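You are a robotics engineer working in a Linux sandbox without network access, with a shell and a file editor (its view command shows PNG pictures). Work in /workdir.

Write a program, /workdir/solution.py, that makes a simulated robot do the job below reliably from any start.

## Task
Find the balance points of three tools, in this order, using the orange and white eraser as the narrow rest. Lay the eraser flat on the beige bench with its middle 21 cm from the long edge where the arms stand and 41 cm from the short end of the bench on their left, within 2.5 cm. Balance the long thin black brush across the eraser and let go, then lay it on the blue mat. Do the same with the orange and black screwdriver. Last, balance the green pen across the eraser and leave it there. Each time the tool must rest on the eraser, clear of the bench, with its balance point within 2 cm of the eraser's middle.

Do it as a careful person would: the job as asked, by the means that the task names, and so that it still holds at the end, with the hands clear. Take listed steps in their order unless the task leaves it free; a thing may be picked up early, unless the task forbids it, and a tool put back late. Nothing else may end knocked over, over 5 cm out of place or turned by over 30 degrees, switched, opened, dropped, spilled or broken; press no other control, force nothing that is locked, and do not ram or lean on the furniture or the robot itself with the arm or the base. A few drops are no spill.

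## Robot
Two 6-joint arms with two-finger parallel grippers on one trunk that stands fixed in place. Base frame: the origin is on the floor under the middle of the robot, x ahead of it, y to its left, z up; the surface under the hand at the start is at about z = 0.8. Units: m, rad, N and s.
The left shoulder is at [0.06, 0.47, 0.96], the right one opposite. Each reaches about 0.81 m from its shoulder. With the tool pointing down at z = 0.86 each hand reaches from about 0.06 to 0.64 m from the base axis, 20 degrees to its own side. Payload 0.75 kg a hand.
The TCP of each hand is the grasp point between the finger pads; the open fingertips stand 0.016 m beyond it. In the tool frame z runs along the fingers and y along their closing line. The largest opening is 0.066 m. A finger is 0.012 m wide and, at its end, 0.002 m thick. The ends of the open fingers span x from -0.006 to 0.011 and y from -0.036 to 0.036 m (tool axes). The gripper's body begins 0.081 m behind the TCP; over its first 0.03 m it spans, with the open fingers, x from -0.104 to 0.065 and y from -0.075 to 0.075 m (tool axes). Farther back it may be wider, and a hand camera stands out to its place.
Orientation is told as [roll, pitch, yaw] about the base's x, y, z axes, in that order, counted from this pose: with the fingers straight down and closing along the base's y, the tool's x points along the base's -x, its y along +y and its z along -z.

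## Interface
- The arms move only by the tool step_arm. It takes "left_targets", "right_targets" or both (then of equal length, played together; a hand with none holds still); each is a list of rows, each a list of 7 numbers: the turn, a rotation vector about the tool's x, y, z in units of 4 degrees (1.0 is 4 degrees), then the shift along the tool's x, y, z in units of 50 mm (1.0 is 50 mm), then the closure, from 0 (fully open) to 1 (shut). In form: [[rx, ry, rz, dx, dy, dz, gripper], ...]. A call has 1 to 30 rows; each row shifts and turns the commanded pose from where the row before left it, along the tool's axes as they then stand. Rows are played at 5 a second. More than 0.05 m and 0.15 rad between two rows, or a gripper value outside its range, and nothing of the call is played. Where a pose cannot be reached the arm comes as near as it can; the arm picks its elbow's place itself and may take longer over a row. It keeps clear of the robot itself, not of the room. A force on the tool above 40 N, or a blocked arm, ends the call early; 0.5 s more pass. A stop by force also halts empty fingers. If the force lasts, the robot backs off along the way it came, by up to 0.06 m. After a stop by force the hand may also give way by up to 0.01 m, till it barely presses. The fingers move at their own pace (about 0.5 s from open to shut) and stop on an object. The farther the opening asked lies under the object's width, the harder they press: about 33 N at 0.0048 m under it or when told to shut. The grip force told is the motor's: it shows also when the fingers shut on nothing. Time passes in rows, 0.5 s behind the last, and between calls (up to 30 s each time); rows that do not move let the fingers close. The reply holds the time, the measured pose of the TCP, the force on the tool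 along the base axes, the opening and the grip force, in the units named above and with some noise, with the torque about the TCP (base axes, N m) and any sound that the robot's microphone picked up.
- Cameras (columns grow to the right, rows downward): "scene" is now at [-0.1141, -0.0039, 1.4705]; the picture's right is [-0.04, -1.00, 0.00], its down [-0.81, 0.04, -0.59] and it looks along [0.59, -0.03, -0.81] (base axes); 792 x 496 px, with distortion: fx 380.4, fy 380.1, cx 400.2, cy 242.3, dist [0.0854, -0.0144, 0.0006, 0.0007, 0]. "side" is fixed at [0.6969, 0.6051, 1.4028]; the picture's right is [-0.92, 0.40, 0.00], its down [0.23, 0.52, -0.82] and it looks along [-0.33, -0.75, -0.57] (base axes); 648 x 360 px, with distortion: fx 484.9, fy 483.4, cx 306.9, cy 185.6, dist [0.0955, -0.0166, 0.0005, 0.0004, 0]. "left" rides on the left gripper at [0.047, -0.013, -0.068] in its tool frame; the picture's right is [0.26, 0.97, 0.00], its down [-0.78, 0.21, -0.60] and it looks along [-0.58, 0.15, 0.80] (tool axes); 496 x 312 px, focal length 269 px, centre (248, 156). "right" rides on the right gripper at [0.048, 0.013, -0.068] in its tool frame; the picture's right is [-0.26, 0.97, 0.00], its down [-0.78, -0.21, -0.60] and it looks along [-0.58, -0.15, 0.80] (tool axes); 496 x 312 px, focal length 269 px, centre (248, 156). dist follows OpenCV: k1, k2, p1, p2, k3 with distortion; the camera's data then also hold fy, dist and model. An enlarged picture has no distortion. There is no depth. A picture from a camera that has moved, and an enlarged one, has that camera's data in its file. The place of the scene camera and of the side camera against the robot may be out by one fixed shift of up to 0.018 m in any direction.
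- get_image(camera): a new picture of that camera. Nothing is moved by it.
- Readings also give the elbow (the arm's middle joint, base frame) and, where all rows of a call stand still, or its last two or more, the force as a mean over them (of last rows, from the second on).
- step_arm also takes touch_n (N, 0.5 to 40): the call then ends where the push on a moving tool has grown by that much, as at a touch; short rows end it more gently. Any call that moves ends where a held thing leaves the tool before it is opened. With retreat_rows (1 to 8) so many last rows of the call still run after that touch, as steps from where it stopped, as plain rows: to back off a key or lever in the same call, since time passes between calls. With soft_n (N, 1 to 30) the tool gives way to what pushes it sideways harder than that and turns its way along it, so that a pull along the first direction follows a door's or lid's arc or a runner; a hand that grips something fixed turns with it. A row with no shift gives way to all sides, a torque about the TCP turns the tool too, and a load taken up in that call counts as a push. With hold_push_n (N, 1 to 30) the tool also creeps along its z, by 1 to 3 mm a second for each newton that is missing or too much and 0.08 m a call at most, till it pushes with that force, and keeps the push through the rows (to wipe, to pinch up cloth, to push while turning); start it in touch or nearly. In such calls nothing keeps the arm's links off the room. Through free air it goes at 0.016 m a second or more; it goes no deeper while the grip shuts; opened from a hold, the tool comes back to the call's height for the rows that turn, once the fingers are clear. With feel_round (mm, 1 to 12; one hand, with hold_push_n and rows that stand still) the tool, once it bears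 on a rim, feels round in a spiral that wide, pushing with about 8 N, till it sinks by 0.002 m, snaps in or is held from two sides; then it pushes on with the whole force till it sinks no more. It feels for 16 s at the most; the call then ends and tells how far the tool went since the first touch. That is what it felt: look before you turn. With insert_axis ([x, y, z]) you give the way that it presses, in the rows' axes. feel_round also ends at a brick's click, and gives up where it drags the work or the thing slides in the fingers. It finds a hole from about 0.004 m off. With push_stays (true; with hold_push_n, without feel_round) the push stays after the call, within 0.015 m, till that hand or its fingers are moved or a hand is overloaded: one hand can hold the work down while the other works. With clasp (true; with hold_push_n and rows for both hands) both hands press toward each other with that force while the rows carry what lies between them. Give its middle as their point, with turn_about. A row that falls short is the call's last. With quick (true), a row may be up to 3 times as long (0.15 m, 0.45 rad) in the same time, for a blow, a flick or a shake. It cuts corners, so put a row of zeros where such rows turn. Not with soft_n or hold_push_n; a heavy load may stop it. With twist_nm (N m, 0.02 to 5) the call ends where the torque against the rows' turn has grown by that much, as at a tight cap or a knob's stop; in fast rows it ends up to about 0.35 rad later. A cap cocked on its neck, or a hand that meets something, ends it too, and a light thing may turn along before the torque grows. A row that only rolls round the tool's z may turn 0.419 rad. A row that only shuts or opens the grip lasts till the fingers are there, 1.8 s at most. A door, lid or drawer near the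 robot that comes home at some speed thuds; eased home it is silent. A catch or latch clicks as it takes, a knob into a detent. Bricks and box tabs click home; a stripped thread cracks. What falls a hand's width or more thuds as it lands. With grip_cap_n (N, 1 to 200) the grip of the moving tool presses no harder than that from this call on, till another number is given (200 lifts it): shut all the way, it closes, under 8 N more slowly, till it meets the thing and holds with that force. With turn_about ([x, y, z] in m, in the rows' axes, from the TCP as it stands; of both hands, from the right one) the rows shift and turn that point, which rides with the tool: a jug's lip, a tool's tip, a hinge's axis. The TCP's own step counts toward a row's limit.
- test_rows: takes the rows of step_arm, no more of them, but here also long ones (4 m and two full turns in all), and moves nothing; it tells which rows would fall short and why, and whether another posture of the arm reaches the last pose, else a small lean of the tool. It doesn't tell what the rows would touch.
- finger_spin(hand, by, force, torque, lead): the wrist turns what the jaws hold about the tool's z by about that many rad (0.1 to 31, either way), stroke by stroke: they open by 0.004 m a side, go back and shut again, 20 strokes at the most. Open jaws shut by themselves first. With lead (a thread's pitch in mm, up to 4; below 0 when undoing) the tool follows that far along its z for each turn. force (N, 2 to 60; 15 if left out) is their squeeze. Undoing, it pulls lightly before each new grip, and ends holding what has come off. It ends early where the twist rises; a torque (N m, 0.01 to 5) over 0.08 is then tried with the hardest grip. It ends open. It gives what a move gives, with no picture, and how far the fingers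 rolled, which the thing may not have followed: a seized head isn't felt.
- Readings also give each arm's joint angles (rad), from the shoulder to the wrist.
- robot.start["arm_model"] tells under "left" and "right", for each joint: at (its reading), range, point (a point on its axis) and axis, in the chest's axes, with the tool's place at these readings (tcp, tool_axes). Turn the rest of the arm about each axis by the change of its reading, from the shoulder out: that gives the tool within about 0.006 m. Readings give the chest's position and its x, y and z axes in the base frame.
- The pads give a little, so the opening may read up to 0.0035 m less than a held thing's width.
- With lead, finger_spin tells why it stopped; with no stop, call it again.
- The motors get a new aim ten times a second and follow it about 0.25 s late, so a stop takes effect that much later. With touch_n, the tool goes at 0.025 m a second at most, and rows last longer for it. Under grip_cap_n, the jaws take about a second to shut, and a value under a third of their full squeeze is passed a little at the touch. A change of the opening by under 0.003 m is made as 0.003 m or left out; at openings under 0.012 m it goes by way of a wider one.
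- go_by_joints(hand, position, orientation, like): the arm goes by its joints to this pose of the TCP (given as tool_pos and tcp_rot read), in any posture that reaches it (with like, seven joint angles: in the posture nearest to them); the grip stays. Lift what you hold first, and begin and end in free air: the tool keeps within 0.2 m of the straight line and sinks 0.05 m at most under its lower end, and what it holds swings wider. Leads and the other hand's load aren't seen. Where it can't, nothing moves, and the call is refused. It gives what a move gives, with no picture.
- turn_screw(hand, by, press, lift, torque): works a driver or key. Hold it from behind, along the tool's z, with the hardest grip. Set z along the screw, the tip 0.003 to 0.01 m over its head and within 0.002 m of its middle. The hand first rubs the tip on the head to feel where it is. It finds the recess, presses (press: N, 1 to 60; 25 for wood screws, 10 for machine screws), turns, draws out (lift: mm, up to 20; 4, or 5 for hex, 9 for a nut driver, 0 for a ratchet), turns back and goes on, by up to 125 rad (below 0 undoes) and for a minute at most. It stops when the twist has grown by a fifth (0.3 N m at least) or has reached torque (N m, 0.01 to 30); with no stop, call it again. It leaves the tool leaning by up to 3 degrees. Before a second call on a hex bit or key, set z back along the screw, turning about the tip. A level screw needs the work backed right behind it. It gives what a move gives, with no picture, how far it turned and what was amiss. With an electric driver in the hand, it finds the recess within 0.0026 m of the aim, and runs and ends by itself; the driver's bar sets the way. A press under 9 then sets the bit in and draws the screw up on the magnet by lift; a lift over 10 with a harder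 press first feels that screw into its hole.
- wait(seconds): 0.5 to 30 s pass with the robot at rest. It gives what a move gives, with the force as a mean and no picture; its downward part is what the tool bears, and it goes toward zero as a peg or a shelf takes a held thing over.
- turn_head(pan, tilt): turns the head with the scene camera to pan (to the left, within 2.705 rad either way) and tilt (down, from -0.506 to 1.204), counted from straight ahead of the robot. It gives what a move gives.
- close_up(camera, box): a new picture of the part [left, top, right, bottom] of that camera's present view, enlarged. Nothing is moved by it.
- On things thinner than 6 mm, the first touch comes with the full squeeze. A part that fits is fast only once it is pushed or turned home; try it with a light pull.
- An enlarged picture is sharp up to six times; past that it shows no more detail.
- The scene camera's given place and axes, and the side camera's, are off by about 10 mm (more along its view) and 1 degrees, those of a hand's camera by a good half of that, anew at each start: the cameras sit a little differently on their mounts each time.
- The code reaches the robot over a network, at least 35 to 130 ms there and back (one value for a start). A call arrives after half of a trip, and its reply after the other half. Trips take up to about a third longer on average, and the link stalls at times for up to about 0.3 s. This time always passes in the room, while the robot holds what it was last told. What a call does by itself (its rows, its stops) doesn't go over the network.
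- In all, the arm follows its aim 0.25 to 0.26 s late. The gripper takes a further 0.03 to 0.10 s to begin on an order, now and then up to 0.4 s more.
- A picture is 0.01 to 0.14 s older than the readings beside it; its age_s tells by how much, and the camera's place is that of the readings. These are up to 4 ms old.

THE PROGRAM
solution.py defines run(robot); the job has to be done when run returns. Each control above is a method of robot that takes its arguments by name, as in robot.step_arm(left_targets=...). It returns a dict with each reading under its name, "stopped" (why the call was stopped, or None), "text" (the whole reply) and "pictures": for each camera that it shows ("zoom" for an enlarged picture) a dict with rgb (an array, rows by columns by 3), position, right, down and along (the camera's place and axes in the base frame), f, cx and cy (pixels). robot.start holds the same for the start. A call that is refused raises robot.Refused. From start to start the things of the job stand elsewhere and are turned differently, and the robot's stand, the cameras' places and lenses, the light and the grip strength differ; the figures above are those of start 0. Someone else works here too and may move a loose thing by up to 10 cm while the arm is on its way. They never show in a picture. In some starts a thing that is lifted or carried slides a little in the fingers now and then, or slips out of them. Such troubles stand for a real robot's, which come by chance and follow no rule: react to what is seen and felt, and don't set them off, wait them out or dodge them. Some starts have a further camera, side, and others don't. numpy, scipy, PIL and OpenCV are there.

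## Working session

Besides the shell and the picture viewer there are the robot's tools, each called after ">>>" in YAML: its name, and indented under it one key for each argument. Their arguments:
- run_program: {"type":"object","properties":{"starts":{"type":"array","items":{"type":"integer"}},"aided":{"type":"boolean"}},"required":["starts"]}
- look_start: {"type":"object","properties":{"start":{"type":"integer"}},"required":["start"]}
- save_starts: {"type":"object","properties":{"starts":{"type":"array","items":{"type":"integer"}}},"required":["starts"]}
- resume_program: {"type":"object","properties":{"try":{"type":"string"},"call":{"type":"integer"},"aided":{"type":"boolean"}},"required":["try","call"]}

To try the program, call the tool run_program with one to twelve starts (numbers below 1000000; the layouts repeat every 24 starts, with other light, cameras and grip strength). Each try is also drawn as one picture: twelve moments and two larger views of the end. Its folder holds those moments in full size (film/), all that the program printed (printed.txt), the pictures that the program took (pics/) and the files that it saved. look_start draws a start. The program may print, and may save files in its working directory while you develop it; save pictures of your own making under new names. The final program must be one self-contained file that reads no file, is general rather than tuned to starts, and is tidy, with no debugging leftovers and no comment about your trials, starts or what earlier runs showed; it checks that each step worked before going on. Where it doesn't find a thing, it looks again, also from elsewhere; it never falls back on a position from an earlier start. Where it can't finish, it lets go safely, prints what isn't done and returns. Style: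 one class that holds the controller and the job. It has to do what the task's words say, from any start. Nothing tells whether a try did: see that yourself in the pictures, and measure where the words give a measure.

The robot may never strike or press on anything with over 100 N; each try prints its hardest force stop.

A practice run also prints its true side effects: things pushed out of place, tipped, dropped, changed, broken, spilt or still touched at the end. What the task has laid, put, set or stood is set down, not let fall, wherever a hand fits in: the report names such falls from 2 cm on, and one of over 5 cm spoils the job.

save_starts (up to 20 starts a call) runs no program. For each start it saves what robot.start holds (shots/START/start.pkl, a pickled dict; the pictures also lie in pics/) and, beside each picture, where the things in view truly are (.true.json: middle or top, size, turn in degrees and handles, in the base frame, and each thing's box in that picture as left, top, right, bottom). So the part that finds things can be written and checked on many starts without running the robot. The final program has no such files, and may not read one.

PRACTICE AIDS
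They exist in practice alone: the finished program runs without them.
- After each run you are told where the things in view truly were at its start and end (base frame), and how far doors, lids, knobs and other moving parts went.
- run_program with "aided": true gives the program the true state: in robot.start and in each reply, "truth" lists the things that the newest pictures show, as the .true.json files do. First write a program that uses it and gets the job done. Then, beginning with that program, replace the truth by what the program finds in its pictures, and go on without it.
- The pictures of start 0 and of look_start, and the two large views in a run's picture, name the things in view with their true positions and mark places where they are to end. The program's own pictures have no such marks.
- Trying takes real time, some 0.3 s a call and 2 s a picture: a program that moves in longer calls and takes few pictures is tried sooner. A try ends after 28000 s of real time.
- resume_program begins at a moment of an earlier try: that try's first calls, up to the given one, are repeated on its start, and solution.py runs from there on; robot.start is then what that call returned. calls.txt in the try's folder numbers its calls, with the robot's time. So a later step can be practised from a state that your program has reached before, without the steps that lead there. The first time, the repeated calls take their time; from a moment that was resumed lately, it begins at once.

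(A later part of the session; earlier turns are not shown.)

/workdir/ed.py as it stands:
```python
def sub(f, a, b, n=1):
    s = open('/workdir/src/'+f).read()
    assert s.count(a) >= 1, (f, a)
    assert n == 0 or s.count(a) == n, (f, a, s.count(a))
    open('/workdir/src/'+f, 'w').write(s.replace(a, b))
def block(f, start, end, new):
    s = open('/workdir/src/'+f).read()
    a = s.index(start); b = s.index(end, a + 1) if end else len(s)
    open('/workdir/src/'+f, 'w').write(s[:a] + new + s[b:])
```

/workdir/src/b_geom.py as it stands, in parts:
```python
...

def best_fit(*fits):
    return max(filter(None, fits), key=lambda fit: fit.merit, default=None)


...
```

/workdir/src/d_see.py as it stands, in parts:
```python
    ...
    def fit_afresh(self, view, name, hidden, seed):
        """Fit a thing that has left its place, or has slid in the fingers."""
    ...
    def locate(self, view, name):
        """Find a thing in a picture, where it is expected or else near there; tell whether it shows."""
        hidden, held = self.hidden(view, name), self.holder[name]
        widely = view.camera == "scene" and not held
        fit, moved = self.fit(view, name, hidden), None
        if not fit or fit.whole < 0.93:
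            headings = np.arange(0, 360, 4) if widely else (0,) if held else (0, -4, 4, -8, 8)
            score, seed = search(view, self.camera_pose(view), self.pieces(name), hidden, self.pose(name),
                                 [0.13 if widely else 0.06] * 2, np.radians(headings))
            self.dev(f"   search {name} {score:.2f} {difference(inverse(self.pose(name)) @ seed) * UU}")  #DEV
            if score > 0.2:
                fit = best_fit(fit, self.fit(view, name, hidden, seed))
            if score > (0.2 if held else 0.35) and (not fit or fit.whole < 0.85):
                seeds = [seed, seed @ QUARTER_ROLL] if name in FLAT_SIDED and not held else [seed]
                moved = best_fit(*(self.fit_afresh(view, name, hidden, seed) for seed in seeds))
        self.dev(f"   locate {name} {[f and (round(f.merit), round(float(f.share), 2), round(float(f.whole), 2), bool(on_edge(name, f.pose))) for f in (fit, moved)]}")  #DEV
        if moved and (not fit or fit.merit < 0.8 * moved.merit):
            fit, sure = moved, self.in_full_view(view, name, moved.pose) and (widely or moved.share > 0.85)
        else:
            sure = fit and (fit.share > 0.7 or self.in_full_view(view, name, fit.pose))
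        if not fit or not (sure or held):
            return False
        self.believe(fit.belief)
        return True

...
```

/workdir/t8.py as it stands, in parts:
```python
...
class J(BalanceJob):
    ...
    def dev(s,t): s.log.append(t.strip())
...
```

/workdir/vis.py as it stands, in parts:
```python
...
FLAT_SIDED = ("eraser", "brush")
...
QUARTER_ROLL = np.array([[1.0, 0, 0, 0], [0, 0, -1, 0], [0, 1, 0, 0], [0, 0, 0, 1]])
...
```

```bash
cd /workdir && python3 - <<'E'
from ed import *
sub('b_geom.py','''def best_fit(*fits):
    return max(filter(None, fits), key=lambda fit: fit.merit, default=None)
''','''def beats(new, old, margin):
    """Whether a fit is clearly better than another, both in what it explains and in what it leaves out."""
    return new and (not old or (old.merit < (1 - 1.5 * margin) * new.merit and old.whole < new.whole - margin))
''')
block('d_see.py','''            if score > 0.2:
                fit = best_fit''','''        self.dev(f"   locate''','''            shifted = score > 0.2 and self.fit(view, name, hidden, seed)
            fit = shifted if beats(shifted, fit, 0.07) else fit
            if score > (0.2 if held else 0.35) and (not fit or fit.whole < 0.85):
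                seeds = [seed, seed @ QUARTER_ROLL] if name in FLAT_SIDED and not held else [seed]
                fits = filter(None, [self.fit_afresh(view, name, hidden, seed) for seed in seeds])
                moved = max(fits, key=lambda it: it.merit, default=None)
''')
sub('d_see.py','if moved and (not fit or fit.merit < 0.8 * moved.merit):','if beats(moved, fit, 0.12):')
E
./build.sh dev; sed -i 's/rel=lambda: .*/rel=lambda: inverse(j.camera_pose(v))@j.pose(name)/' t8.py
(python3 t8.py 0 runs/013_* > o1.txt &  python3 t8.py 8 runs/013_* >/tmp/o8.txt; python3 t8.py 20 runs/013_* >/tmp/o20.txt; wait); cat o1.txt | sed 's/  */ /g'; echo; cat /tmp/o8.txt; echo; cat /tmp/o20.txt
```

```text
1467 solution.py
013_start48 11 scene screwdriver None [ 5.8 5.5 16.3 0.8 1.1 -1.2] screwdriver [(684, 0.88, 0.87, False), None]
013_start48 17 right eraser None [-1.2 7.2 -7.4 -0.3 -2.5 -5.6] eraser [(107, 1.0, 1.0, False), None]
013_start48 34 scene eraser right [-1.6 4. 2.1 -0.2 -0.2 -0.1] eraser [(109, 1.0, 1.0, False), None]
013_start48 67 scene brush right [-13.9 -0.2 0.4 -1.2 1.9 0.1] brush [(199, 0.99, 0.96, False), None]
013_start48 101 scene brush right [ 3.1 2.6 1.1 -0.3 -0.1 -0. ] brush [(68, 0.96, 0.97, False), None]
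013_start48 120 left screwdriver None [20.9 -3.8 -2.9 0. -1.3 3.3] screwdriver [(201, 0.74, 0.65, False), (200, 0.73, 0.65, False)]
013_start48 193 right screwdriver None [ 1. 0.6 1.9 -0.2 -5.3 -0.1] screwdriver [(293, 0.77, 0.72, False), (297, 0.77, 0.72, False)]
013_start74 93 left eraser None [-0.4 4.7 -0.1 -1. -1.5 -8.3] eraser [(114, 0.86, 0.78, False), (126, 0.9, 0.85, False)]
013_start74 122 right eraser None [-14.7 12.3 -14. 1.9 -0.6 -1.6] eraser [(109, 0.84, 0.76, False), (87, 0.8, 0.67, False)]
013_start75 11 scene screwdriver None [-13.8 -1.5 -15.3 0.2 0.3 -0. ] screwdriver [(677, 0.91, 0.89, False), None]
013_start75 79 scene brush right [-15.6 -0.5 1.7 -0.8 2. -0.8] brush [(82, 0.77, 0.56, False), (218, 0.91, 0.91, False)]
013_start75 204 right screwdriver None [ 0.2 -11.8 0.6 -0. -0.5 -13.4] screwdriver [(266, 0.8, 0.8, False), (275, 0.81, 0.8, False)]
013_start75 239 right screwdriver None [ 5.6 -2.9 7.8 -1.1 13.6 -2.9] screwdriver [(262, 0.74, 0.69, False), (270, 0.78, 0.71, False)]
013_start75 371 right screwdriver None [-0.4 0.2 -0.1 -0.8 -5.5 -0.1] screwdriver [(179, 0.69, 0.61, False), (180, 0.68, 0.61, False)]
013_start79 17 right eraser None [-18.7 -18.7 11. -2.3 2.2 -0.5] eraser [(97, 1.0, 1.0, False), None]
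013_start79 141 right brush None [-1.3 -1.6 0.4 -0. 1. 7.6] brush [(215, 0.89, 0.93, False), None]
013_start79 162 right brush right [-3.9 0.7 -0.5 0.2 -0.9 0.9] brush [(115, 0.94, 0.93, False), None]
013_start79 163 scene brush right [ 4.1 -0.2 -0.5 0.3 1.8 -0.4] brush [(171, 0.83, 0.89, False), None]
013_start79 227 left screwdriver None [-12.3 6. -3. 1.3 1.1 2. ] screwdriver [(203, 0.73, 0.65, False), (207, 0.73, 0.65, False)]
013_start79 302 right screwdriver None [ 0. -11.9 -0.1 0.1 -0.3 -12.6] screwdriver [(193, 0.72, 0.65, False), (195, 0.72, 0.65, False)]
('brush', 'hand', False) 36 found 35 | dx<3: 33 dx>6: 1
('brush', 'hand', True) 22 found 22 | dx<3: 21 dx>6: 0
('brush', 'scene', False) 25 found 25 | dx<3: 23 dx>6: 0
('brush', 'scene', True) 22 found 19 | dx<3: 15 dx>6: 2
('eraser', 'hand', False) 66 found 52 | dx<3: 46 dx>6: 4
('eraser', 'hand', True) 18 found 18 | dx<3: 18 dx>6: 0
('eraser', 'scene', False) 53 found 51 | dx<3: 49 dx>6: 0
('eraser', 'scene', True) 18 found 10 | dx<3: 10 dx>6: 0
('pen', 'hand', False) 27 found 27 | dx<3: 27 dx>6: 0
('pen', 'hand', True) 18 found 6 | dx<3: 6 dx>6: 0
('pen', 'scene', False) 18 found 18 | dx<3: 15 dx>6: 0
('pen', 'scene', True) 18 found 4 | dx<3: 4 dx>6: 0
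('screwdriver', 'hand', False) 66 found 61 | dx<3: 57 dx>6: 2
('screwdriver', 'hand', True) 34 found 34 | dx<3: 34 dx>6: 0
('screwdriver', 'scene', False) 37 found 35 | dx<3: 31 dx>6: 1
('screwdriver', 'scene', True) 34 found 33 | dx<3: 33 dx>6: 0

('brush', 'hand', True) 22 found 22 | dx<3: 11 dx>6: 8
('brush', 'scene', True) 22 found 19 | dx<3: 12 dx>6: 7
('eraser', 'hand', True) 18 found 18 | dx<3: 18 dx>6: 0
('eraser', 'scene', True) 18 found 6 | dx<3: 2 dx>6: 0
('pen', 'hand', True) 18 found 6 | dx<3: 3 dx>6: 3
('pen', 'scene', True) 18 found 3 | dx<3: 1 dx>6: 2
('screwdriver', 'hand', True) 34 found 34 | dx<3: 34 dx>6: 0
('screwdriver', 'scene', True) 34 found 30 | dx<3: 26 dx>6: 0

('brush', 'hand', True) 22 found 22 | dx<3: 12 dx>6: 10
('brush', 'scene', True) 22 found 17 | dx<3: 12 dx>6: 4
('eraser', 'hand', True) 18 found 18 | dx<3: 18 dx>6: 0
('eraser', 'scene', True) 18 found 1 | dx<3: 1 dx>6: 0
('pen', 'hand', True) 18 found 5 | dx<3: 3 dx>6: 2
('pen', 'scene', True) 18 found 4 | dx<3: 1 dx>6: 3
('screwdriver', 'hand', True) 34 found 33 | dx<3: 30 dx>6: 0
('screwdriver', 'scene', True) 34 found 24 | dx<3: 24 dx>6: 0
```

```bash
cd /workdir && cat build.sh && ./build.sh final && wc -l solution.py && awk 'length>120' solution.py | head && python -m pyflakes solution.py; sed -n 1,330p solution.py
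```

```text
#!/bin/bash
# build.sh dev [extra.py] | final
cd /workdir
cat src/[a-g]_*.py > core.py
if [ "$1" = final ]; then grep -v '#DEV$' core.py > solution.py; else cat core.py src/z_dev.py $2 > solution.py; fi
cat core.py src/z_dev.py > vis.py
python3 -m py_compile solution.py && wc -l solution.py
1369 solution.py
1369 solution.py
"""Balance a brush, a screwdriver and a pen on an eraser.

Every thing has a small solid model whose outline is fitted to the pictures. One
Kalman filter holds the things' poses together with the errors of the cameras and
the arms, so each look both finds the things and calibrates the robot.
"""
import itertools
from collections import Counter
from types import SimpleNamespace

import cv2
import numpy as np
from scipy.spatial import cKDTree
from scipy.spatial.transform import Rotation

HANDS = ("left", "right")
TOOLS = ("brush", "screwdriver", "pen")
LOOSE = ("eraser",) + TOOLS
FLAT_SIDED = ("eraser", "brush")
THINGS = ("bench", "mat") + LOOSE
BENCH_Z = 0.8
RAIL_WIDTH = 0.045                      # metal rail between the beige top and the long edge
SPOT_FROM_FRONT, SPOT_FROM_LEFT = 0.21, 0.41

DARK, ORANGE, GREEN, WHITE, BLUE, BEIGE, METAL, HIDDEN, EMPTY = range(9)

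# A thing's x runs along it to its tip. Stations: x, half width, half height (mm) and the
# colour from there on. The first number tells how square the section is (2 is round).
SHAPES = {
    "eraser": (14, [(-31, 10.5, 5.5, METAL), (-29.7, 11.3, 6.1, ORANGE), (8, 11.1, 6.2, WHITE),
                    (28, 11, 6, WHITE), (30.5, 10.3, 4.3, None)]),
    "brush": (6, [(-80, 6.7, 3.9, DARK), (-40, 6.9, 3.8, DARK), (0, 7, 3.8, DARK), (39.9, 7, 3.8, METAL),
                  (40.1, 8.5, 4.3, METAL), (56.5, 8.4, 4.4, METAL), (56.7, 8.3, 2.7, DARK), (79.5, 8.1, 2.5, None)]),
    "screwdriver": (2, [(-102, 6.6, 6.6, ORANGE), (-98.9, 13.3, 13.3, ORANGE), (-95.2, 16.1, 16.1, ORANGE),
                        (-86, 16.4, 16.4, DARK), (-48.3, 16.3, 16.3, DARK), (-39.5, 15.5, 15.5, DARK),
                        (-25, 12.7, 12.7, ORANGE), (-18.1, 12.3, 12.3, ORANGE), (-7.8, 13.5, 13.5, ORANGE),
                        (-3.6, 12.4, 12.4, ORANGE), (-1.4, 10, 10, ORANGE), (-1.3, 2.8, 2.8, METAL),
                        (45, 2.8, 2.8, METAL), (86.5, 2.9, 2.9, DARK), (98.9, 2.8, 2.8, DARK),
                        (102.3, 1, 1, None)]),
    "pen": (2, [(-71, 1.8, 1.8, METAL), (-63.2, 1.8, 1.8, GREEN), (-63, 2.8, 2.8, GREEN), (-59.5, 4.5, 4.5, GREEN),
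                (-13.7, 4.7, 4.7, METAL), (-11.1, 4.7, 4.7, GREEN), (19.3, 4.7, 4.7, DARK),
                (53.2, 4.3, 4.3, METAL), (71, 0.6, 0.6, None)]),
}
MAT_SIZE = (0.26, 0.20, 0.003)
# A shut finger's stations in the tool frame: z, x from, x to, y from, y to (mm).
FINGER = [(16, -2, 7.9, 0, 1.5), (-14, -12.3, 14.1, 2.8, 14.5), (-30, -18, 17.5, 4.3, 21.5),
          (-42, -22, 23, 5, 29.5), (-60, -25, 25, 7.5, 29)]

# Along a thing's x (m): the first guess of its balance point, and the stretch fit for gripping.
BALANCE_GUESS = {"eraser": 0.0, "brush": -0.001, "screwdriver": -0.017, "pen": 0.0}
GRIP_STRETCH = {"eraser": (-0.016, 0.016), "brush": (-0.06, 0.026), "screwdriver": (-0.075, -0.046),
                "pen": (-0.05, 0.046)}
WIDTH = {"eraser": 0.022, "brush": 0.014, "screwdriver": 0.032, "pen": 0.0095}
AXIS_HEIGHT = {"eraser": 0.0061, "brush": 0.0044, "screwdriver": 0.0127, "pen": 0.005, "mat": 0.0013}
REST_PITCH = {"screwdriver": -0.06}

DOWN = np.diag([-1.0, 1.0, -1.0])
QUARTER_ROLL = np.array([[1.0, 0, 0, 0], [0, 0, -1, 0], [0, 1, 0, 0], [0, 0, 0, 1]])
FULL_OPENING = 0.066
GRIP_FORCE, TOUCH_FORCE = 20, 15
PARKING = {"left": (0.27, 0.47, 1.05), "right": (0.26, -0.55, 1.05)}
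HEAD_POSES = ((-0.05, 0.9), (0.3, 0.85), (-0.4, 0.85))
CLUTTER_HEIGHT = 0.07                   # taken for anything on the bench that has no model
MAX_STEPS = 36

# Standard errors: three of place (m) and three of turn (rad), or one for each joint (rad).
SCENE_ERROR = np.array([0.015, 0.015, 0.02, 0.02, 0.02, 0.02])
MOUNT_ERROR = np.array([0.004, 0.004, 0.007, 0.008, 0.008, 0.008])
JOINT_ERROR = np.array([0.016, 0.014, 0.018, 0.04, 0.04, 0.06])
SLACK_ERROR = np.array([0.002, 0.002, 0.002, 0.01, 0.01, 0.01])
FLAW_ERROR = np.array([0.0003, 0.0002, 0.0003, 0.002, 0.002, 0.002])
FLAT_ERROR = np.array([0.04, 0.04, 0.0003, 0.001, 0.001, 0.1])
LYING_ERROR = np.array([0.04, 0.04, 0.0004, 0.02, 0.004, 0.15])
LEANING_ERROR = np.array([0.02, 0.02, 0.006, 0.1, 0.12, 0.15])
HELD_ERROR = np.array([0.003, 0.0005, 0.001, 0.02, 0.02, 0.015])
SLIDE_ERROR = np.array([0.002, 0.0001, 0.0007, 0.005, 0.02, 0.003])
JOSTLE_ERROR = np.array([0.002, 0.002, 0, 0, 0, 0.04])


def frame(rotation=None, position=(0, 0, 0)):
    pose = np.eye(4)
    if rotation is not None:
        pose[:3, :3] = rotation
    pose[:3, 3] = position
    return pose


def turn(vector):
    return cv2.Rodrigues(np.asarray(vector, float))[0]


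def nudge(six):
    """The pose for a shift (first three) and a rotation vector (last three)."""
    return frame(turn(six[3:]), six[:3])


def difference(pose):
    return np.r_[pose[:3, 3], Rotation.from_matrix(pose[:3, :3]).as_rotvec()]


def camera_frame(picture):
    axes = np.array([picture["right"], picture["down"], picture["along"]]).T
    return frame(Rotation.from_matrix(axes).as_matrix(), picture["position"])


def inverse(pose):
    return frame(pose[:3, :3].T, -pose[:3, :3].T @ pose[:3, 3])


def apply(pose, points):
    """Move points by a pose, or by each of a stack of poses."""
    shift = pose[:3, 3] if pose.ndim == 2 else pose[:, None, :3, 3]
    return np.asarray(points, float) @ np.swapaxes(pose[..., :3, :3], -1, -2) + shift


def lying(position, heading, pitch=0.0):
    return frame(turn([0, 0, heading]) @ turn([0, -pitch, 0]), position)


def resting(name, foot, heading):
    """A thing's pose when it lies by itself on a level surface, with its middle over this point."""
    return lying(np.add(foot, (0, 0, AXIS_HEIGHT[name])), heading, REST_PITCH.get(name, 0.0))


def raised(pose, height):
    return frame(None, (0, 0, height)) @ pose


def heading_of(pose):
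    return np.arctan2(pose[1, 0], pose[0, 0])


def pitch_of(pose):
    return np.arcsin(pose[2, 0])


def on_edge(name, pose):
    return name in FLAT_SIDED and abs(pose[2, 1]) > 0.7


def unrolled(pose):
    """The same pose, rolled about its x till its y is level."""
    return lying(pose[:3, 3], heading_of(pose), pitch_of(pose))


def wrap(angle):
    return (angle + np.pi) % (2 * np.pi) - np.pi


def ramp(value, zero, one):
    return np.clip((value - zero) / (one - zero), 0, 1)


def box(xs, ys, zs):
    return np.array(list(itertools.product(xs, ys, zs)), float)


def solid(name):
    """A thing as convex pieces (corners, colour) in its own frame."""
    if name == "bench":
        return [(box((0, 0.9), (0, -1.6), (0,)), BEIGE)]
    if name == "mat":
        return [(box((-0.5, 0.5), (-0.5, 0.5), (0.5,)) * MAT_SIZE, BLUE)]
    power, stations = SHAPES[name]
    angles = (np.arange(20) + 0.5) * np.pi / 10
    circle = np.c_[np.cos(angles), np.sin(angles)]
    section = np.sign(circle) * np.abs(circle) ** (2 / power)
    section /= section.max()
    rings = [np.c_[np.full(20, x), section * (w, h)] / 1000 for x, w, h, _ in stations]
    return [(np.vstack(rings[i:i + 2]), stations[i][3]) for i in range(len(rings) - 1)]


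def fingers(opening, colour):
    """Both fingers as convex pieces in the tool frame; only their ends get the colour."""
    pieces = []
    for side in (-1, 1):
        rings = [(box((a, b), (c, d), (z,)) / 1000 + (0, opening / 2, 0)) * (1, side, 1)
                 for z, a, b, c, d in FINGER]
        pieces += [(np.vstack(rings[i:i + 2]), HIDDEN if i else colour) for i in range(len(rings) - 1)]
    return pieces


HAND_BODY = [(box((-0.025, 0.025), (-0.077, 0.077), (-0.12, -0.06)), HIDDEN),
             (box((0.0, 0.068), (-0.028, 0.028), (-0.11, -0.055)), HIDDEN),
             (box((-0.106, 0.0), (-0.03, 0.03), (-0.15, -0.081)), HIDDEN),
             (box((-0.04, 0.04), (-0.04, 0.04), (-0.24, -0.11)), HIDDEN)]


def corners_of(pieces):
    return np.vstack([corners for corners, _ in pieces])


def cloud(pieces, spacing):
    """Points spread through convex pieces, for measuring gaps."""
    points = []
    for corners, _ in pieces:
        first, second = np.triu_indices(len(corners), 1)
        count = int(np.ptp(corners, axis=0).max() / spacing) + 2
        points.append(np.linspace(corners[first], corners[second], count).reshape(-1, 3))
    points = np.vstack(points)
    return points[np.unique(np.round(points / spacing), axis=0, return_index=True)[1]]


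def spine(name):
    """Points along a thing's axis."""
    stations = SHAPES[name][1]
    return box(np.linspace(stations[0][0], stations[-1][0], 21) / 1000, (0,), (0,))


def clearance(name, points):
    """How far points (in a thing's frame) keep off it at least; below zero, how deep they are in it."""
    xs, widths, heights = np.array([station[:3] for station in SHAPES[name][1]]).T / 1000
    x, y, z = points.T
    beyond = [xs[0] - x, x - xs[-1], np.abs(y) - np.interp(x, xs, widths), np.abs(z) - np.interp(x, xs, heights)]
    return np.max(beyond, axis=0).min(initial=np.inf)


def project(lens, points):
    return lens.centre + lens.f * points[..., :2] / points[..., 2:]


def silhouette(lens, corners, near=0.008):
    """The corners (camera frame) that make up a convex piece's outline, in order."""
    behind = corners[:, 2] < near
    if behind.all():
        return corners[:0]
    if behind.any():
        a, b = corners[~behind][:, None], corners[behind][None]
        cuts = a + (b - a) * (near - a[..., 2:]) / (b[..., 2:] - a[..., 2:])
        corners = np.vstack([corners[~behind], cuts.reshape(-1, 3)])
    return corners[cv2.convexHull(project(lens, corners).astype(np.float32), returnPoints=False)[:, 0]]


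def paint(canvas, lens, pose, pieces, margin=0):
    """Paint the pieces' colours, far ones first; return their outlines."""
    eye = inverse(pose)[0, 3]

    def order(piece):
        along = piece[0][:, 0]
        return piece[1] == HIDDEN, -max(along.min() - eye, eye - along.max())

    outlines = []
    for corners, colour in sorted(pieces, key=order):
        outline = silhouette(lens, apply(pose, corners))
        if len(outline) > 2:
            polygon = np.round(project(lens, outline) * 16).astype(np.int32)
            cv2.fillConvexPoly(canvas, polygon, colour, shift=4)
            if margin:
                cv2.polylines(canvas, [polygon], True, colour, 2 * margin, shift=4)
            outlines.append((outline, colour))
    return outlines


def sample(image, pixels):
    pixels = pixels.astype(np.float32)
    return cv2.remap(image, pixels[..., 0], pixels[..., 1], cv2.INTER_LINEAR, borderMode=cv2.BORDER_REPLICATE)


def colour_shares(rgb, on_bench):
    """How far each pixel has each colour, judged against the bench's beige."""
    soft = cv2.GaussianBlur(rgb, (0, 0), 0.8) + 6
    red, green, blue = cv2.split(soft)
    beige = (green > 1.04 * blue) & (red > blue) & (green > 0.55 * np.percentile(green, 90))
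    if (beige & on_bench).sum() > 2000:
        beige &= on_bench
    reference = np.median(soft[beige], axis=0) if beige.sum() > 200 else np.float32([190, 178, 146])
    red, green, blue = cv2.split(np.log(soft / reference))
    warm, cold, light = red - green, blue - green, (red + green + blue) / 3
    shares = {ORANGE: ramp(warm, 0.10, 0.18) * ramp(cold, -0.03, -0.10) * ramp(light, -1.6, -1.2),
              GREEN: ramp(warm, -0.12, -0.24) * ramp(cold, 0.10, 0.02) * ramp(light, -1.6, -1.2),
              BLUE: ramp(warm, -0.11, -0.19) * ramp(cold, 0.08, 0.16) * ramp(light, -0.9, -0.65)}
    plain = np.clip(1 - sum(shares.values()), 0, 1)
    grey = ramp(cold, 0.03, 0.10)
    shares[DARK] = plain * ramp(light - 0.25 * grey, -0.7, -0.9)
    shares[WHITE] = (plain - shares[DARK]) * grey
    shares[BEIGE] = (plain - shares[DARK]) * (1 - grey)
    return shares


def edge_points(lens, pose, pieces, hidden):
    """Points on a model's visible edges: place (own frame), pixel, normal, colours inside and out."""
    canvas = np.full(hidden.shape, EMPTY, np.uint8)
    outlines = paint(canvas, lens, pose, pieces)
    canvas[hidden] = HIDDEN
    points, normals, colours = [np.zeros((0, 3))], [np.zeros((0, 2))], []
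    for outline, colour in outlines:
        if colour == HIDDEN:
            continue
        ring = np.vstack([outline, outline[:1]])
        sides = np.diff(project(lens, ring), axis=0)
        lengths = np.hypot(*sides.T) + 1e-9
        ends = np.cumsum(lengths)
        marks = np.arange(0.5, ends[-1], 8 if colour in (BEIGE, BLUE) else 3)
        side = np.searchsorted(ends, marks)
        rest = ((ends[side] - marks) / lengths[side])[:, None]
        a, b = rest / ring[side, 2:], (1 - rest) / ring[side + 1, 2:]
        points.append((a * ring[side] + b * ring[side + 1]) / (a + b))
        normals.append(sides[side][:, ::-1] * (1, -1) / lengths[side, None])
        colours += [colour] * len(marks)
    points, normals, colours = np.vstack(points), np.vstack(normals), np.array(colours, int)
    pixels = project(lens, points)
    keep = np.flatnonzero(((pixels > 4) & (pixels < np.array(hidden.shape[::-1]) - 5)).all(axis=1))
    inner, outer = (canvas[tuple(np.round(pixels[keep] + step * normals[keep]).astype(int).T[::-1])]
                    for step in (-1.2, 2))
    edge = (inner == colours[keep]) & (outer != inner) & (outer != HIDDEN) & (np.minimum(inner, outer) < METAL)
    keep = keep[edge]
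    return apply(inverse(pose), points[keep]), pixels[keep], normals[keep], inner[edge], outer[edge]


def match_edges(view, pose, pieces, hidden, reach):
    """Seek each model edge up to `reach` pixels along its normal; the few crosswise ones are worth more."""
    points, pixels, normals, inner, outer = edge_points(view.lens, pose, pieces, hidden)
    if len(points) == 0:
        return SimpleNamespace(points=points)
    steps = np.arange(-reach - 3, reach + 4)
    lines = pixels[:, None] + steps[:, None] * normals[:, None]
    shares = np.zeros((EMPTY + 1,) + lines.shape[:2])
    for colour, share in view.shares.items():
        shares[colour] = sample(share, lines)
    rows = np.arange(len(points))
    inside, outside = shares[inner, rows], shares[outer, rows]
    inside = np.where(inner[:, None] == METAL, 1 - outside, inside)
    outside = np.where(outer[:, None] >= METAL, 1 - inside, outside)
    outside *= np.where(outer[:, None] == EMPTY, 1 - shares[DARK], 1)

    def around(values, offsets):
        return np.mean([values[:, 3 + k:len(steps) - 3 + k] for k in offsets], axis=0)

    strength = around(inside, (-3, -2, -1)) + around(outside, (1, 2, 3)) - 1
    best = np.argmax(strength - 0.2 * np.abs(steps[3:-3]) / reach, axis=1)
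python3.13: No module named pyflakes
```

```bash
cd /workdir && sed -n 330,760p solution.py
```

```text
    best = np.argmax(strength - 0.2 * np.abs(steps[3:-3]) / reach, axis=1)
    found = strength[rows, best] > 0.5
    faint = (inner == WHITE) & (shares[BEIGE, :, reach + 6] < 0.5) | np.isin([inner, outer], (DARK, METAL)).all(axis=0)
    sought = found | ~faint
    lengthwise = project(view.lens, apply(pose, points + (0.001, 0, 0))) - pixels
    worth = 1 + 3 * (lengthwise * normals).sum(axis=1) ** 2 / ((lengthwise ** 2).sum(axis=1) + 1e-9)
    pixels = lines[rows, best + 3]
    fine = np.arange(-3, 3.1, 0.5)
    for _ in range(2):
        profile = sample(view.rgb, pixels[:, None] + fine[:, None] * normals[:, None])
        profile -= profile[:, -2:].mean(axis=1, keepdims=True)
        contrast = profile[:, :2].mean(axis=1, keepdims=True)
        within = (profile * contrast).sum(axis=2) / ((contrast ** 2).sum(axis=2) + 1)
        pixels = pixels + normals * (0.5 * ramp(within, 0.2, 0.8).sum(axis=1, keepdims=True) - 3.25)
    return SimpleNamespace(points=points[found], pixels=pixels[found], normals=normals[found], worth=worth[found],
                           sought=sought.sum(), full_worth=worth[sought].sum())


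def edge_errors(lens, pose, edges):
    """How far each matched edge is missed, how that changes with the pose, and its noise (pixels)."""
    seen = apply(pose, edges.points)
    misses = ((edges.pixels - project(lens, seen)) * edges.normals).sum(axis=1)
    scale = lens.f / np.maximum(seen[:, 2], 0.005)
    depthwise = -(edges.normals * seen[:, :2]).sum(axis=1) * scale / lens.f
    slope = (np.c_[edges.normals, depthwise] * scale[:, None]) @ pose[:3, :3]
    return misses, np.c_[slope, np.cross(edges.points, slope)], np.hypot(0.5, 0.0003 * scale)


def beats(new, old, margin):
    """Whether a fit is clearly better than another, both in what it explains and in what it leaves out."""
    return new and (not old or (old.merit < (1 - 1.5 * margin) * new.merit and old.whole < new.whole - margin))


def from_above(view, camera, places):
    """The pixels at which a grid of places shows."""
    seen = apply(inverse(camera), places)
    seen[..., 2] = np.maximum(seen[..., 2], 1e-3)
    return np.clip(project(view.lens, seen), -9, 9999)


def in_sight(hidden, pixels):
    return sample(np.pad(np.float32(~hidden)[1:-1, 1:-1], 1), pixels)


def search(view, camera, pieces, hidden, guess, extent, headings):
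    """Slide and turn a model over the picture, seen from above; return the best score and pose."""
    size = max(np.linalg.norm(corners, axis=1).max() for corners, _ in pieces) + 0.015
    cell, drop = 0.002, camera[2, 3] - guess[2, 3]
    above = frame(np.diag([1.0, -1.0, -1.0]), camera[:3, 3])
    middle = apply(inverse(above), guess[:3, 3])[:2] / cell
    half, slack = int(size / cell), (np.asarray(extent) / cell).astype(int)
    u, v = np.meshgrid(*(np.arange(-half - s, half + s + 1) * cell for s in slack))
    pixels = from_above(view, camera, guess[:3, 3] + np.dstack([u, -v, 0 * u]))
    visible = in_sight(hidden, pixels)
    colours = {colour for _, colour in pieces if colour < METAL}
    maps = {colour: visible * (2 * sample(view.shares[colour], pixels) - 1) for colour in colours}
    lens = SimpleNamespace(f=drop / cell, centre=half - middle)
    best = (-1.0, guess)
    for heading in headings:
        pose = frame(turn([0, 0, heading]) @ guess[:3, :3], guess[:3, 3])
        canvas = np.full((2 * half + 1,) * 2, EMPTY, np.uint8)
        paint(canvas, lens, inverse(above) @ pose, pieces)
        score, total = 0, 1e-6
        for colour in colours:
            part = np.float32(canvas == colour)
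            rim = cv2.dilate(part, np.ones((7, 7), np.uint8)) - part
            inside, outside = (0.6, 0.4) if colour == WHITE else (1, 1)
            kernel = inside * part - outside * rim * part.sum() / max(rim.sum(), 1)
            score = score + cv2.matchTemplate(maps[colour], np.float32(kernel), cv2.TM_CCORR)
            total += np.abs(kernel).sum()
        _, top, _, place = cv2.minMaxLoc(score / total)
        if top > best[0]:
            pose[:2, 3] += (place - slack) * (cell, -cell)
            best = (top, pose)
    return best


def arm_sizes(start, hand):
    model = start["arm_model"][hand]
    joints = np.array([model["point"][1], model["point"][3], model["point"][5], model["tcp"]])
    upper, fore, last = np.linalg.norm(np.diff(joints, axis=0), axis=1)
    return SimpleNamespace(shoulder=joints[0] + start["chest position"], upper=upper, fore=fore, last=last)


def forward(arm, angles):
    """The tool's pose for swing, shoulder, elbow, forearm roll, wrist bend and wrist roll."""
    rotation, position = np.eye(3), arm.shoulder
    for angle, axis, length in zip(angles, (2, 1, 1, 2, 1, 2), (0, arm.upper, arm.fore, 0, arm.last, 0)):
        rotation = rotation @ turn(angle * np.eye(3)[axis])
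        position = position + length * rotation[:, 2]
    return frame(rotation, position)


def backward(arm, poses):
    """The joint angles for each of a stack of tool poses."""
    wrist = poses[:, :3, 3] - arm.last * poses[:, :3, 2] - arm.shoulder
    span = np.linalg.norm(wrist, axis=1)
    swing = np.arctan2(wrist[:, 1], wrist[:, 0])
    elbow = np.arccos(np.clip((span ** 2 - arm.upper ** 2 - arm.fore ** 2) / (2 * arm.upper * arm.fore), -1, 1))
    shoulder = np.arccos(wrist[:, 2] / span) - np.arctan2(np.sin(elbow), arm.upper / arm.fore + np.cos(elbow))
    forearm = Rotation.from_euler("ZY", np.c_[swing, shoulder + elbow]).as_matrix()
    rest = np.swapaxes(forearm, 1, 2) @ poses[:, :3, :3]
    return np.c_[swing, shoulder, elbow, np.arctan2(rest[:, 1, 2], rest[:, 0, 2]),
                 np.arccos(np.clip(rest[:, 2, 2], -1, 1)), np.arctan2(rest[:, 2, 1], -rest[:, 2, 0])]


def strain(arm, poses):
    """How awkward each tool pose is for the arm; infinite where it can't be worked in."""
    _, _, elbow, twist, bend, roll = np.abs(backward(arm, poses)).T
    radius = np.linalg.norm(poses[:, :2, 3] - arm.shoulder[:2], axis=1)
    cost = (6 * ramp(elbow, 1.05, 0.62) ** 2 + 6 * ramp(bend, 0.65, 0.2) ** 2 + 9 * ramp(radius, 0.21, 0.15) ** 2
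            + (twist / 1.2) ** 2 + (roll / 1.8) ** 4)
    return np.where((elbow > 0.62) & (bend > 0.2) & (twist < 2.2) & (roll < 2.85), cost, np.inf)


def friction_band(arm, angles):
    """How far each joint's reading lies above its command while it grows, and while it shrinks."""
    lever = arm.upper * np.sin(angles[1]) + arm.fore * np.sin(angles[1] + angles[2])
    return (np.array([-0.002, 0.004, -0.001, -0.003, -0.003, -0.002]),
            np.array([0.002, 0.09 * lever, 0.013, 0.003, 0.004, 0.002]))


def straight_path(arm, start, goal, pace):
    """Tool poses along a straight line, turning the way round that the wrist can follow."""
    def facing(pose):
        bearing = np.arctan2(*(pose[:2, 3] - arm.shoulder[:2])[::-1])
        return bearing + wrap(np.arctan2(-pose[0, 1], pose[1, 1]) - bearing)

    swing = np.array([0, 0, facing(goal) - facing(start)])
    lean = Rotation.from_matrix((turn(swing) @ start[:3, :3]).T @ goal[:3, :3]).as_rotvec()
    shift = goal[:3, 3] - start[:3, 3]
    count = int(max(np.linalg.norm(shift), 0.22 * (abs(swing[2]) + np.linalg.norm(lean))) / pace) + 1
    return np.array([frame(turn(part * swing) @ start[:3, :3] @ turn(part * lean), start[:3, 3] + part * shift)
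                     for part in np.linspace(0, 1, count + 1)])


class BalanceJob:
    """The controller and the job."""

    def __init__(self, robot):
        self.robot = robot
        self.reading = robot.start
        self.overview = robot.start["pictures"]["scene"]
        self.arms = {hand: arm_sizes(robot.start, hand) for hand in HANDS}
        self.angles = {hand: self.read_angles(hand) for hand in HANDS}
        self.aims = dict(self.angles)
        self.closures = dict.fromkeys(HANDS, 0.0)
        self.parked = set()
        self.mounts = {hand: inverse(self.read_pose(hand)) @ camera_frame(robot.start["pictures"][hand])
                       for hand in HANDS}
        self.finger_fits = dict.fromkeys(HANDS, 0)
        self.solids = {name: solid(name) for name in THINGS}
        self.clouds = {name: cloud(self.solids[name], 0.004) for name in LOOSE}
        self.clouds["hand"] = cloud(HAND_BODY[:3], 0.012)
        self.clutter = np.zeros((0, 3))
        self.balance_points = dict(BALANCE_GUESS)
        self.balanced = set()
        self.attempts = Counter()
        keys = ["scene", "flaw", *THINGS, *itertools.product(HANDS, ("joints", "slack", "mount"))]
        self.blocks = {key: slice(6 * i, 6 * i + 6) for i, key in enumerate(keys)}
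        self.state = np.zeros(6 * len(keys))
        self.spread = np.zeros((len(self.state),) * 2)
        self.anchors = {}
        self.holder = {}
        self.forget("scene", SCENE_ERROR)
        for hand in HANDS:
            self.forget((hand, "joints"), JOINT_ERROR)
            self.forget((hand, "slack"), SLACK_ERROR)
            self.forget((hand, "mount"), MOUNT_ERROR)

    # ---------------------------------------------------------------- the filter

    def forget(self, key, errors):
        block = self.blocks[key]
        self.state[block] = 0
        self.spread[block, :] = self.spread[:, block] = 0
        self.spread[block, block] = np.diag(np.square(errors))

    def loosen(self, key, errors):
        block = self.blocks[key]
        self.spread[block, block] += np.diag(np.square(errors))

    def assume(self, name, pose, errors, hand=None):
        """Take a thing to be at this pose, lying free or riding in a hand."""
        self.holder[name] = hand
        self.anchors[name] = inverse(self.pose(hand)) @ pose if hand else pose
        self.forget(name, errors)

    def belief(self):
        return self.state.copy(), self.spread.copy(), dict(self.anchors)

    def believe(self, belief):
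        self.state, self.spread, self.anchors = belief

    def take_reading(self, reply):
        """Keep a reply's readings; an arm's slack changes the more, the farther it has moved."""
        self.reading = reply
        for hand in HANDS:
            before, self.angles[hand] = self.angles[hand], self.read_angles(hand)
            kept = np.exp(-np.abs(self.angles[hand] - before).sum() / 1.5)
            block = self.blocks[hand, "slack"]
            self.state[block] *= kept
            self.spread[block, :] *= kept
            self.spread[:, block] *= kept
            self.loosen((hand, "slack"), SLACK_ERROR * np.sqrt(1 - kept ** 2))

    def opening(self, hand):
        return self.reading[hand + "_grip_width"]

    def read_pose(self, hand):
        rotation = Rotation.from_euler("xyz", self.reading[hand + "_tcp_rot"]).as_matrix()
        return frame(rotation @ DOWN, self.reading[hand + "_tool_pos"])

    def read_angles(self, hand):
        return backward(self.arms[hand], self.read_pose(hand)[None])[0]

    def pose(self, name, state=None):
        """Where a thing or a hand truly is; a hand's reading is corrected for joint offsets and slack."""
        state = self.state if state is None else state
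        if name in HANDS:
            pose = forward(self.arms[name], self.angles[name] + state[self.blocks[name, "joints"]])
            slack = state[self.blocks[name, "slack"]]
            return frame(turn(slack[3:]) @ pose[:3, :3], pose[:3, 3] + slack[:3])
        pose = self.anchors[name] @ nudge(state[self.blocks[name]])
        return self.pose(self.holder[name], state) @ pose if self.holder[name] else pose

    def camera_pose(self, view, state=None):
        state = self.state if state is None else state
        if view.camera in HANDS:
            mount = self.mounts[view.camera] @ nudge(state[self.blocks[view.camera, "mount"]])
            return self.pose(view.camera, state) @ mount
        return view.told @ nudge(state[self.blocks["scene"]])

    def pieces(self, name):
        return fingers(self.opening(name), DARK) if name in HANDS else self.solids[name]

    def fit(self, view, name, hidden, seed=None, reaches=(12, 8, 5, 3)):
        """Fit a model's edges to the picture by an iterated Kalman update, without keeping it."""
        self.forget("flaw", FLAW_ERROR)
        arms = {view.camera, name, self.holder.get(name)}
        active = np.r_[tuple(block for key, block in self.blocks.items()
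                             if key in (view.camera, name, "flaw") or key[0] in arms)]

        def relative(state):
            flaw = nudge(state[self.blocks["flaw"]])
            return inverse(self.camera_pose(view, state)) @ self.pose(name, state) @ flaw

        state, unit = self.state, 1e-5 * np.eye(len(self.state))
        link = np.zeros((6, len(state)))
        pose = relative(state) if seed is None else inverse(self.camera_pose(view)) @ seed
        for reach in reaches:
            edges = match_edges(view, pose, self.pieces(name), hidden, reach)
            if len(edges.points) < 12:
                return None
            misses, _, noise = edge_errors(view.lens, pose, edges)
            pose = relative(state)
            for i in active:
                link[:, i] = difference(inverse(pose) @ relative(state + unit[i])) / 1e-5
            prior = link @ self.spread @ link.T
            for _ in range(2):
                weights = min(1, 30 / len(misses)) / (noise ** 2 + (3 * misses / reach) ** 2)
                misses, slopes, _ = edge_errors(view.lens, pose, edges)
                weighted = slopes.T * weights - np.outer(slopes.T @ weights, weights) / (weights.sum() + 10)
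                information = weighted @ slopes
                gain = self.spread @ link.T @ np.linalg.inv(np.eye(6) + information @ prior)
                state = self.state + gain @ (weighted @ misses + information @ link @ (state - self.state))
                pose = relative(state)
                misses, _, noise = edge_errors(view.lens, pose, edges)
        change = link @ (state - self.state)
        surprise = change @ np.linalg.solve(prior, change)
        hits = np.abs(misses) < 2.5 * noise
        matched, worth = hits.sum(), edges.worth[hits].sum()
        if matched < max(25, 0.5 * edges.sought) or surprise > 45:
            return None
        spread = self.spread - gain @ information @ link @ self.spread
        return SimpleNamespace(belief=(state, (spread + spread.T) / 2, dict(self.anchors)), pose=self.pose(name, state),
                               share=matched / edges.sought, merit=1.5 * worth - 0.5 * edges.full_worth,
                               whole=worth / edges.full_worth)

    # ---------------------------------------------------------------- seeing

    def make_view(self, camera, picture):
        rgb = np.float32(picture["rgb"])
        lens = SimpleNamespace(f=picture["f"], centre=np.array([picture["cx"], picture["cy"]]) - 0.5)
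        view = SimpleNamespace(camera=camera, rgb=rgb, lens=lens, told=camera_frame(picture))
        on_bench = np.zeros(rgb.shape[:2], np.uint8)
        bench = self.pose("bench") if "bench" in self.anchors else lying((0.3, 0.2, BENCH_Z), 0)
        paint(on_bench, lens, inverse(self.camera_pose(view)) @ bench, self.solids["bench"])
        view.shares = colour_shares(rgb, on_bench > 0)
        return view

    def hand_view(self, hand, picture=None):
        """A picture from a hand's camera; the fingers in the first ones show how it sits on its mount."""
        view = self.make_view(hand, picture or self.robot.get_image(camera=hand)["pictures"][hand])
        if self.finger_fits[hand] < 3 and self.opening(hand) > 0.035:
            reaches = (5, 3) if self.finger_fits[hand] else (40, 30, 20, 10, 5, 3)
            fit = self.fit(view, hand, self.cover(view, [], 0), reaches=reaches)
            if fit and fit.share > 0.75:
                self.believe(fit.belief)
                self.finger_fits[hand] += 1
        return view

    def scene_view(self, place, half_width):
        """An enlarged picture from the head's camera, centred on a place as far as its view allows."""
        whole = self.overview
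        seen = apply(inverse(camera_frame(whole) @ nudge(self.state[self.blocks["scene"]])), place)
        ray = seen[:2] / seen[2]
        middle = (whole["cx"], whole["cy"]) + whole["f"] * ray * (1 + whole.get("dist", [0])[0] * ray @ ray)
        size = np.array(whole["rgb"].shape[1::-1])
        half = size * min(whole["f"] * half_width / seen[2] / size[0], 0.5)
        middle = np.clip(middle, half, size - half)
        part = [int(edge) for edge in (*(middle - half), *(middle + half))]
        return self.make_view("scene", self.robot.close_up(camera="scene", box=part)["pictures"]["zoom"])

    def limbs(self, hand):
        """The hand's body, forearm and upper arm as convex pieces in the tool frame."""
        arm = self.arms[hand]
        elbow, shoulder = apply(inverse(self.pose(hand)), [self.reading[hand + "_elbow"], arm.shoulder])
        cube = box(*[(-0.035, 0.035)] * 3)
        return HAND_BODY + [(np.vstack([cube + elbow, cube + end]), HIDDEN) for end in ((0, 0, -arm.last), shoulder)]

    def cover(self, view, names, margin):
        """The pixels that these hands and things take up."""
        canvas = np.full(view.rgb.shape[:2], EMPTY, np.uint8)
        to_camera = inverse(self.camera_pose(view))
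        for name in names:
            pieces = self.pieces(name) + (self.limbs(name) if name in HANDS and name != view.camera else [])
            paint(canvas, view.lens, to_camera @ self.pose(name), pieces, margin)
        return canvas != EMPTY

    def hidden(self, view, name):
        """The pixels where something else is in front of a thing."""
        height = self.pose(name)[2, 3] if name in self.anchors else BENCH_Z
        higher = [other for other in self.others(name) if self.pose(other)[2, 3] > height]
        return self.cover(view, [*HANDS, *higher], 3)

    def others(self, name):
        return [other for other in LOOSE if other != name and other in self.anchors]

    def assume_resting(self, name, pose):
        """Take a thing to lie here: flat on the bench, unless something may be under it."""
        flat = resting(name, (*pose[:2, 3], BENCH_Z), heading_of(pose))
        if on_edge(name, pose):
            flat = raised(flat, WIDTH[name] / 2 - AXIS_HEIGHT[name]) @ QUARTER_ROLL
        if name == "mat":
            self.assume(name, flat, FLAT_ERROR)
        elif any(self.gap(name, flat, other) < 0.002 for other in self.others(name)):
            self.assume(name, flat if name == "eraser" else raised(flat, 0.01), LEANING_ERROR)
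        elif "mat" in self.anchors and self.mat_inset(apply(flat, spine(name))).max() > -0.01:
            self.assume(name, raised(flat, 0.0025), np.maximum(LYING_ERROR, LEANING_ERROR / 6))
        else:
            self.assume(name, flat, LYING_ERROR)

    def confirm(self, view, names):
        """Learn from those things that the picture shows where they are expected."""
        for name in names:
            fit = self.fit(view, name, self.hidden(view, name), reaches=(8, 4, 3)) if name in self.anchors else None
            if fit and fit.share > 0.7:
                self.believe(fit.belief)

    def in_full_view(self, view, name, pose):
        pixels = from_above(view, self.camera_pose(view), apply(pose, corners_of(self.solids[name]))[None])
        return in_sight(self.cover(view, HANDS, 0), pixels).mean() > (0.4 if name == "mat" else 0.9)

    def fit_afresh(self, view, name, hidden, seed):
        """Fit a thing that has left its place, or has slid in the fingers."""
        before = self.belief()
        if self.holder[name]:
            self.loosen(name, 8 * SLIDE_ERROR)
        else:
            self.assume_resting(name, seed)
        fit = self.fit(view, name, hidden, seed, (20, 12, 8, 5, 3))
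        self.believe(before)
        return fit

    def locate(self, view, name):
        """Find a thing in a picture, where it is expected or else near there; tell whether it shows."""
        hidden, held = self.hidden(view, name), self.holder[name]
        widely = view.camera == "scene" and not held
        fit, moved = self.fit(view, name, hidden), None
        if not fit or fit.whole < 0.93:
            headings = np.arange(0, 360, 4) if widely else (0,) if held else (0, -4, 4, -8, 8)
            score, seed = search(view, self.camera_pose(view), self.pieces(name), hidden, self.pose(name),
                                 [0.13 if widely else 0.06] * 2, np.radians(headings))
            shifted = score > 0.2 and self.fit(view, name, hidden, seed)
            fit = shifted if beats(shifted, fit, 0.07) else fit
            if score > (0.2 if held else 0.35) and (not fit or fit.whole < 0.85):
                seeds = [seed, seed @ QUARTER_ROLL] if name in FLAT_SIDED and not held else [seed]
                fits = filter(None, [self.fit_afresh(view, name, hidden, seed) for seed in seeds])
                moved = max(fits, key=lambda it: it.merit, default=None)
        if beats(moved, fit, 0.12):
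            fit, sure = moved, self.in_full_view(view, name, moved.pose) and (widely or moved.share > 0.85)
        else:
            sure = fit and (fit.share > 0.7 or self.in_full_view(view, name, fit.pose))
        if not fit or not (sure or held):
            return False
        self.believe(fit.belief)
        return True

    def look(self, camera, *names):
        """Take a picture of these things; return the names of those that it shows."""
        if camera in HANDS:
            view = self.hand_view(camera)
        else:
            view = self.scene_view(self.pose(names[0])[:3, 3], 0.26 if "mat" in names else 0.16)
        found = [name for name in names if self.locate(view, name)]
        if found:
            self.confirm(view, [name for name in THINGS if name not in names and not self.holder.get(name)])
        return found

    def find_bench(self, view):
        """Find the beige top's near left corner."""
        xs, ys = np.arange(0.1, 0.7, 0.003), np.arange(0.8, -0.3, -0.003)
        pixels = from_above(view, self.camera_pose(view), box(xs, ys, (BENCH_Z,)).reshape(len(xs), len(ys), 3))
        beige = sample(view.shares[BEIGE], pixels) * in_sight(self.cover(view, HANDS, 3), pixels) > 0.5
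        beige = cv2.morphologyEx(np.uint8(beige), cv2.MORPH_OPEN, np.ones((5, 5), np.uint8))
        count, labels, stats, _ = cv2.connectedComponentsWithStats(beige)
        if count < 2:
            return
        top = labels == 1 + np.argmax(stats[1:, cv2.CC_STAT_AREA])
        front = np.percentile(xs[top.argmax(axis=0)[top.any(axis=0)]], 30)
        left = np.percentile(ys[top.argmax(axis=1)[top.any(axis=1)]], 70)
        self.assume("bench", lying((front, left, BENCH_Z), 0), FLAT_ERROR)
        corner = self.scene_view((front + 0.12, left - 0.15, BENCH_Z), 0.3)
        fit = self.fit(corner, "bench", self.hidden(corner, "bench"), reaches=(24, 12, 6, 3))
        if fit and fit.share > 0.65:
            self.believe(fit.belief)
        else:
            del self.anchors["bench"]

    def find(self, name, views):
```

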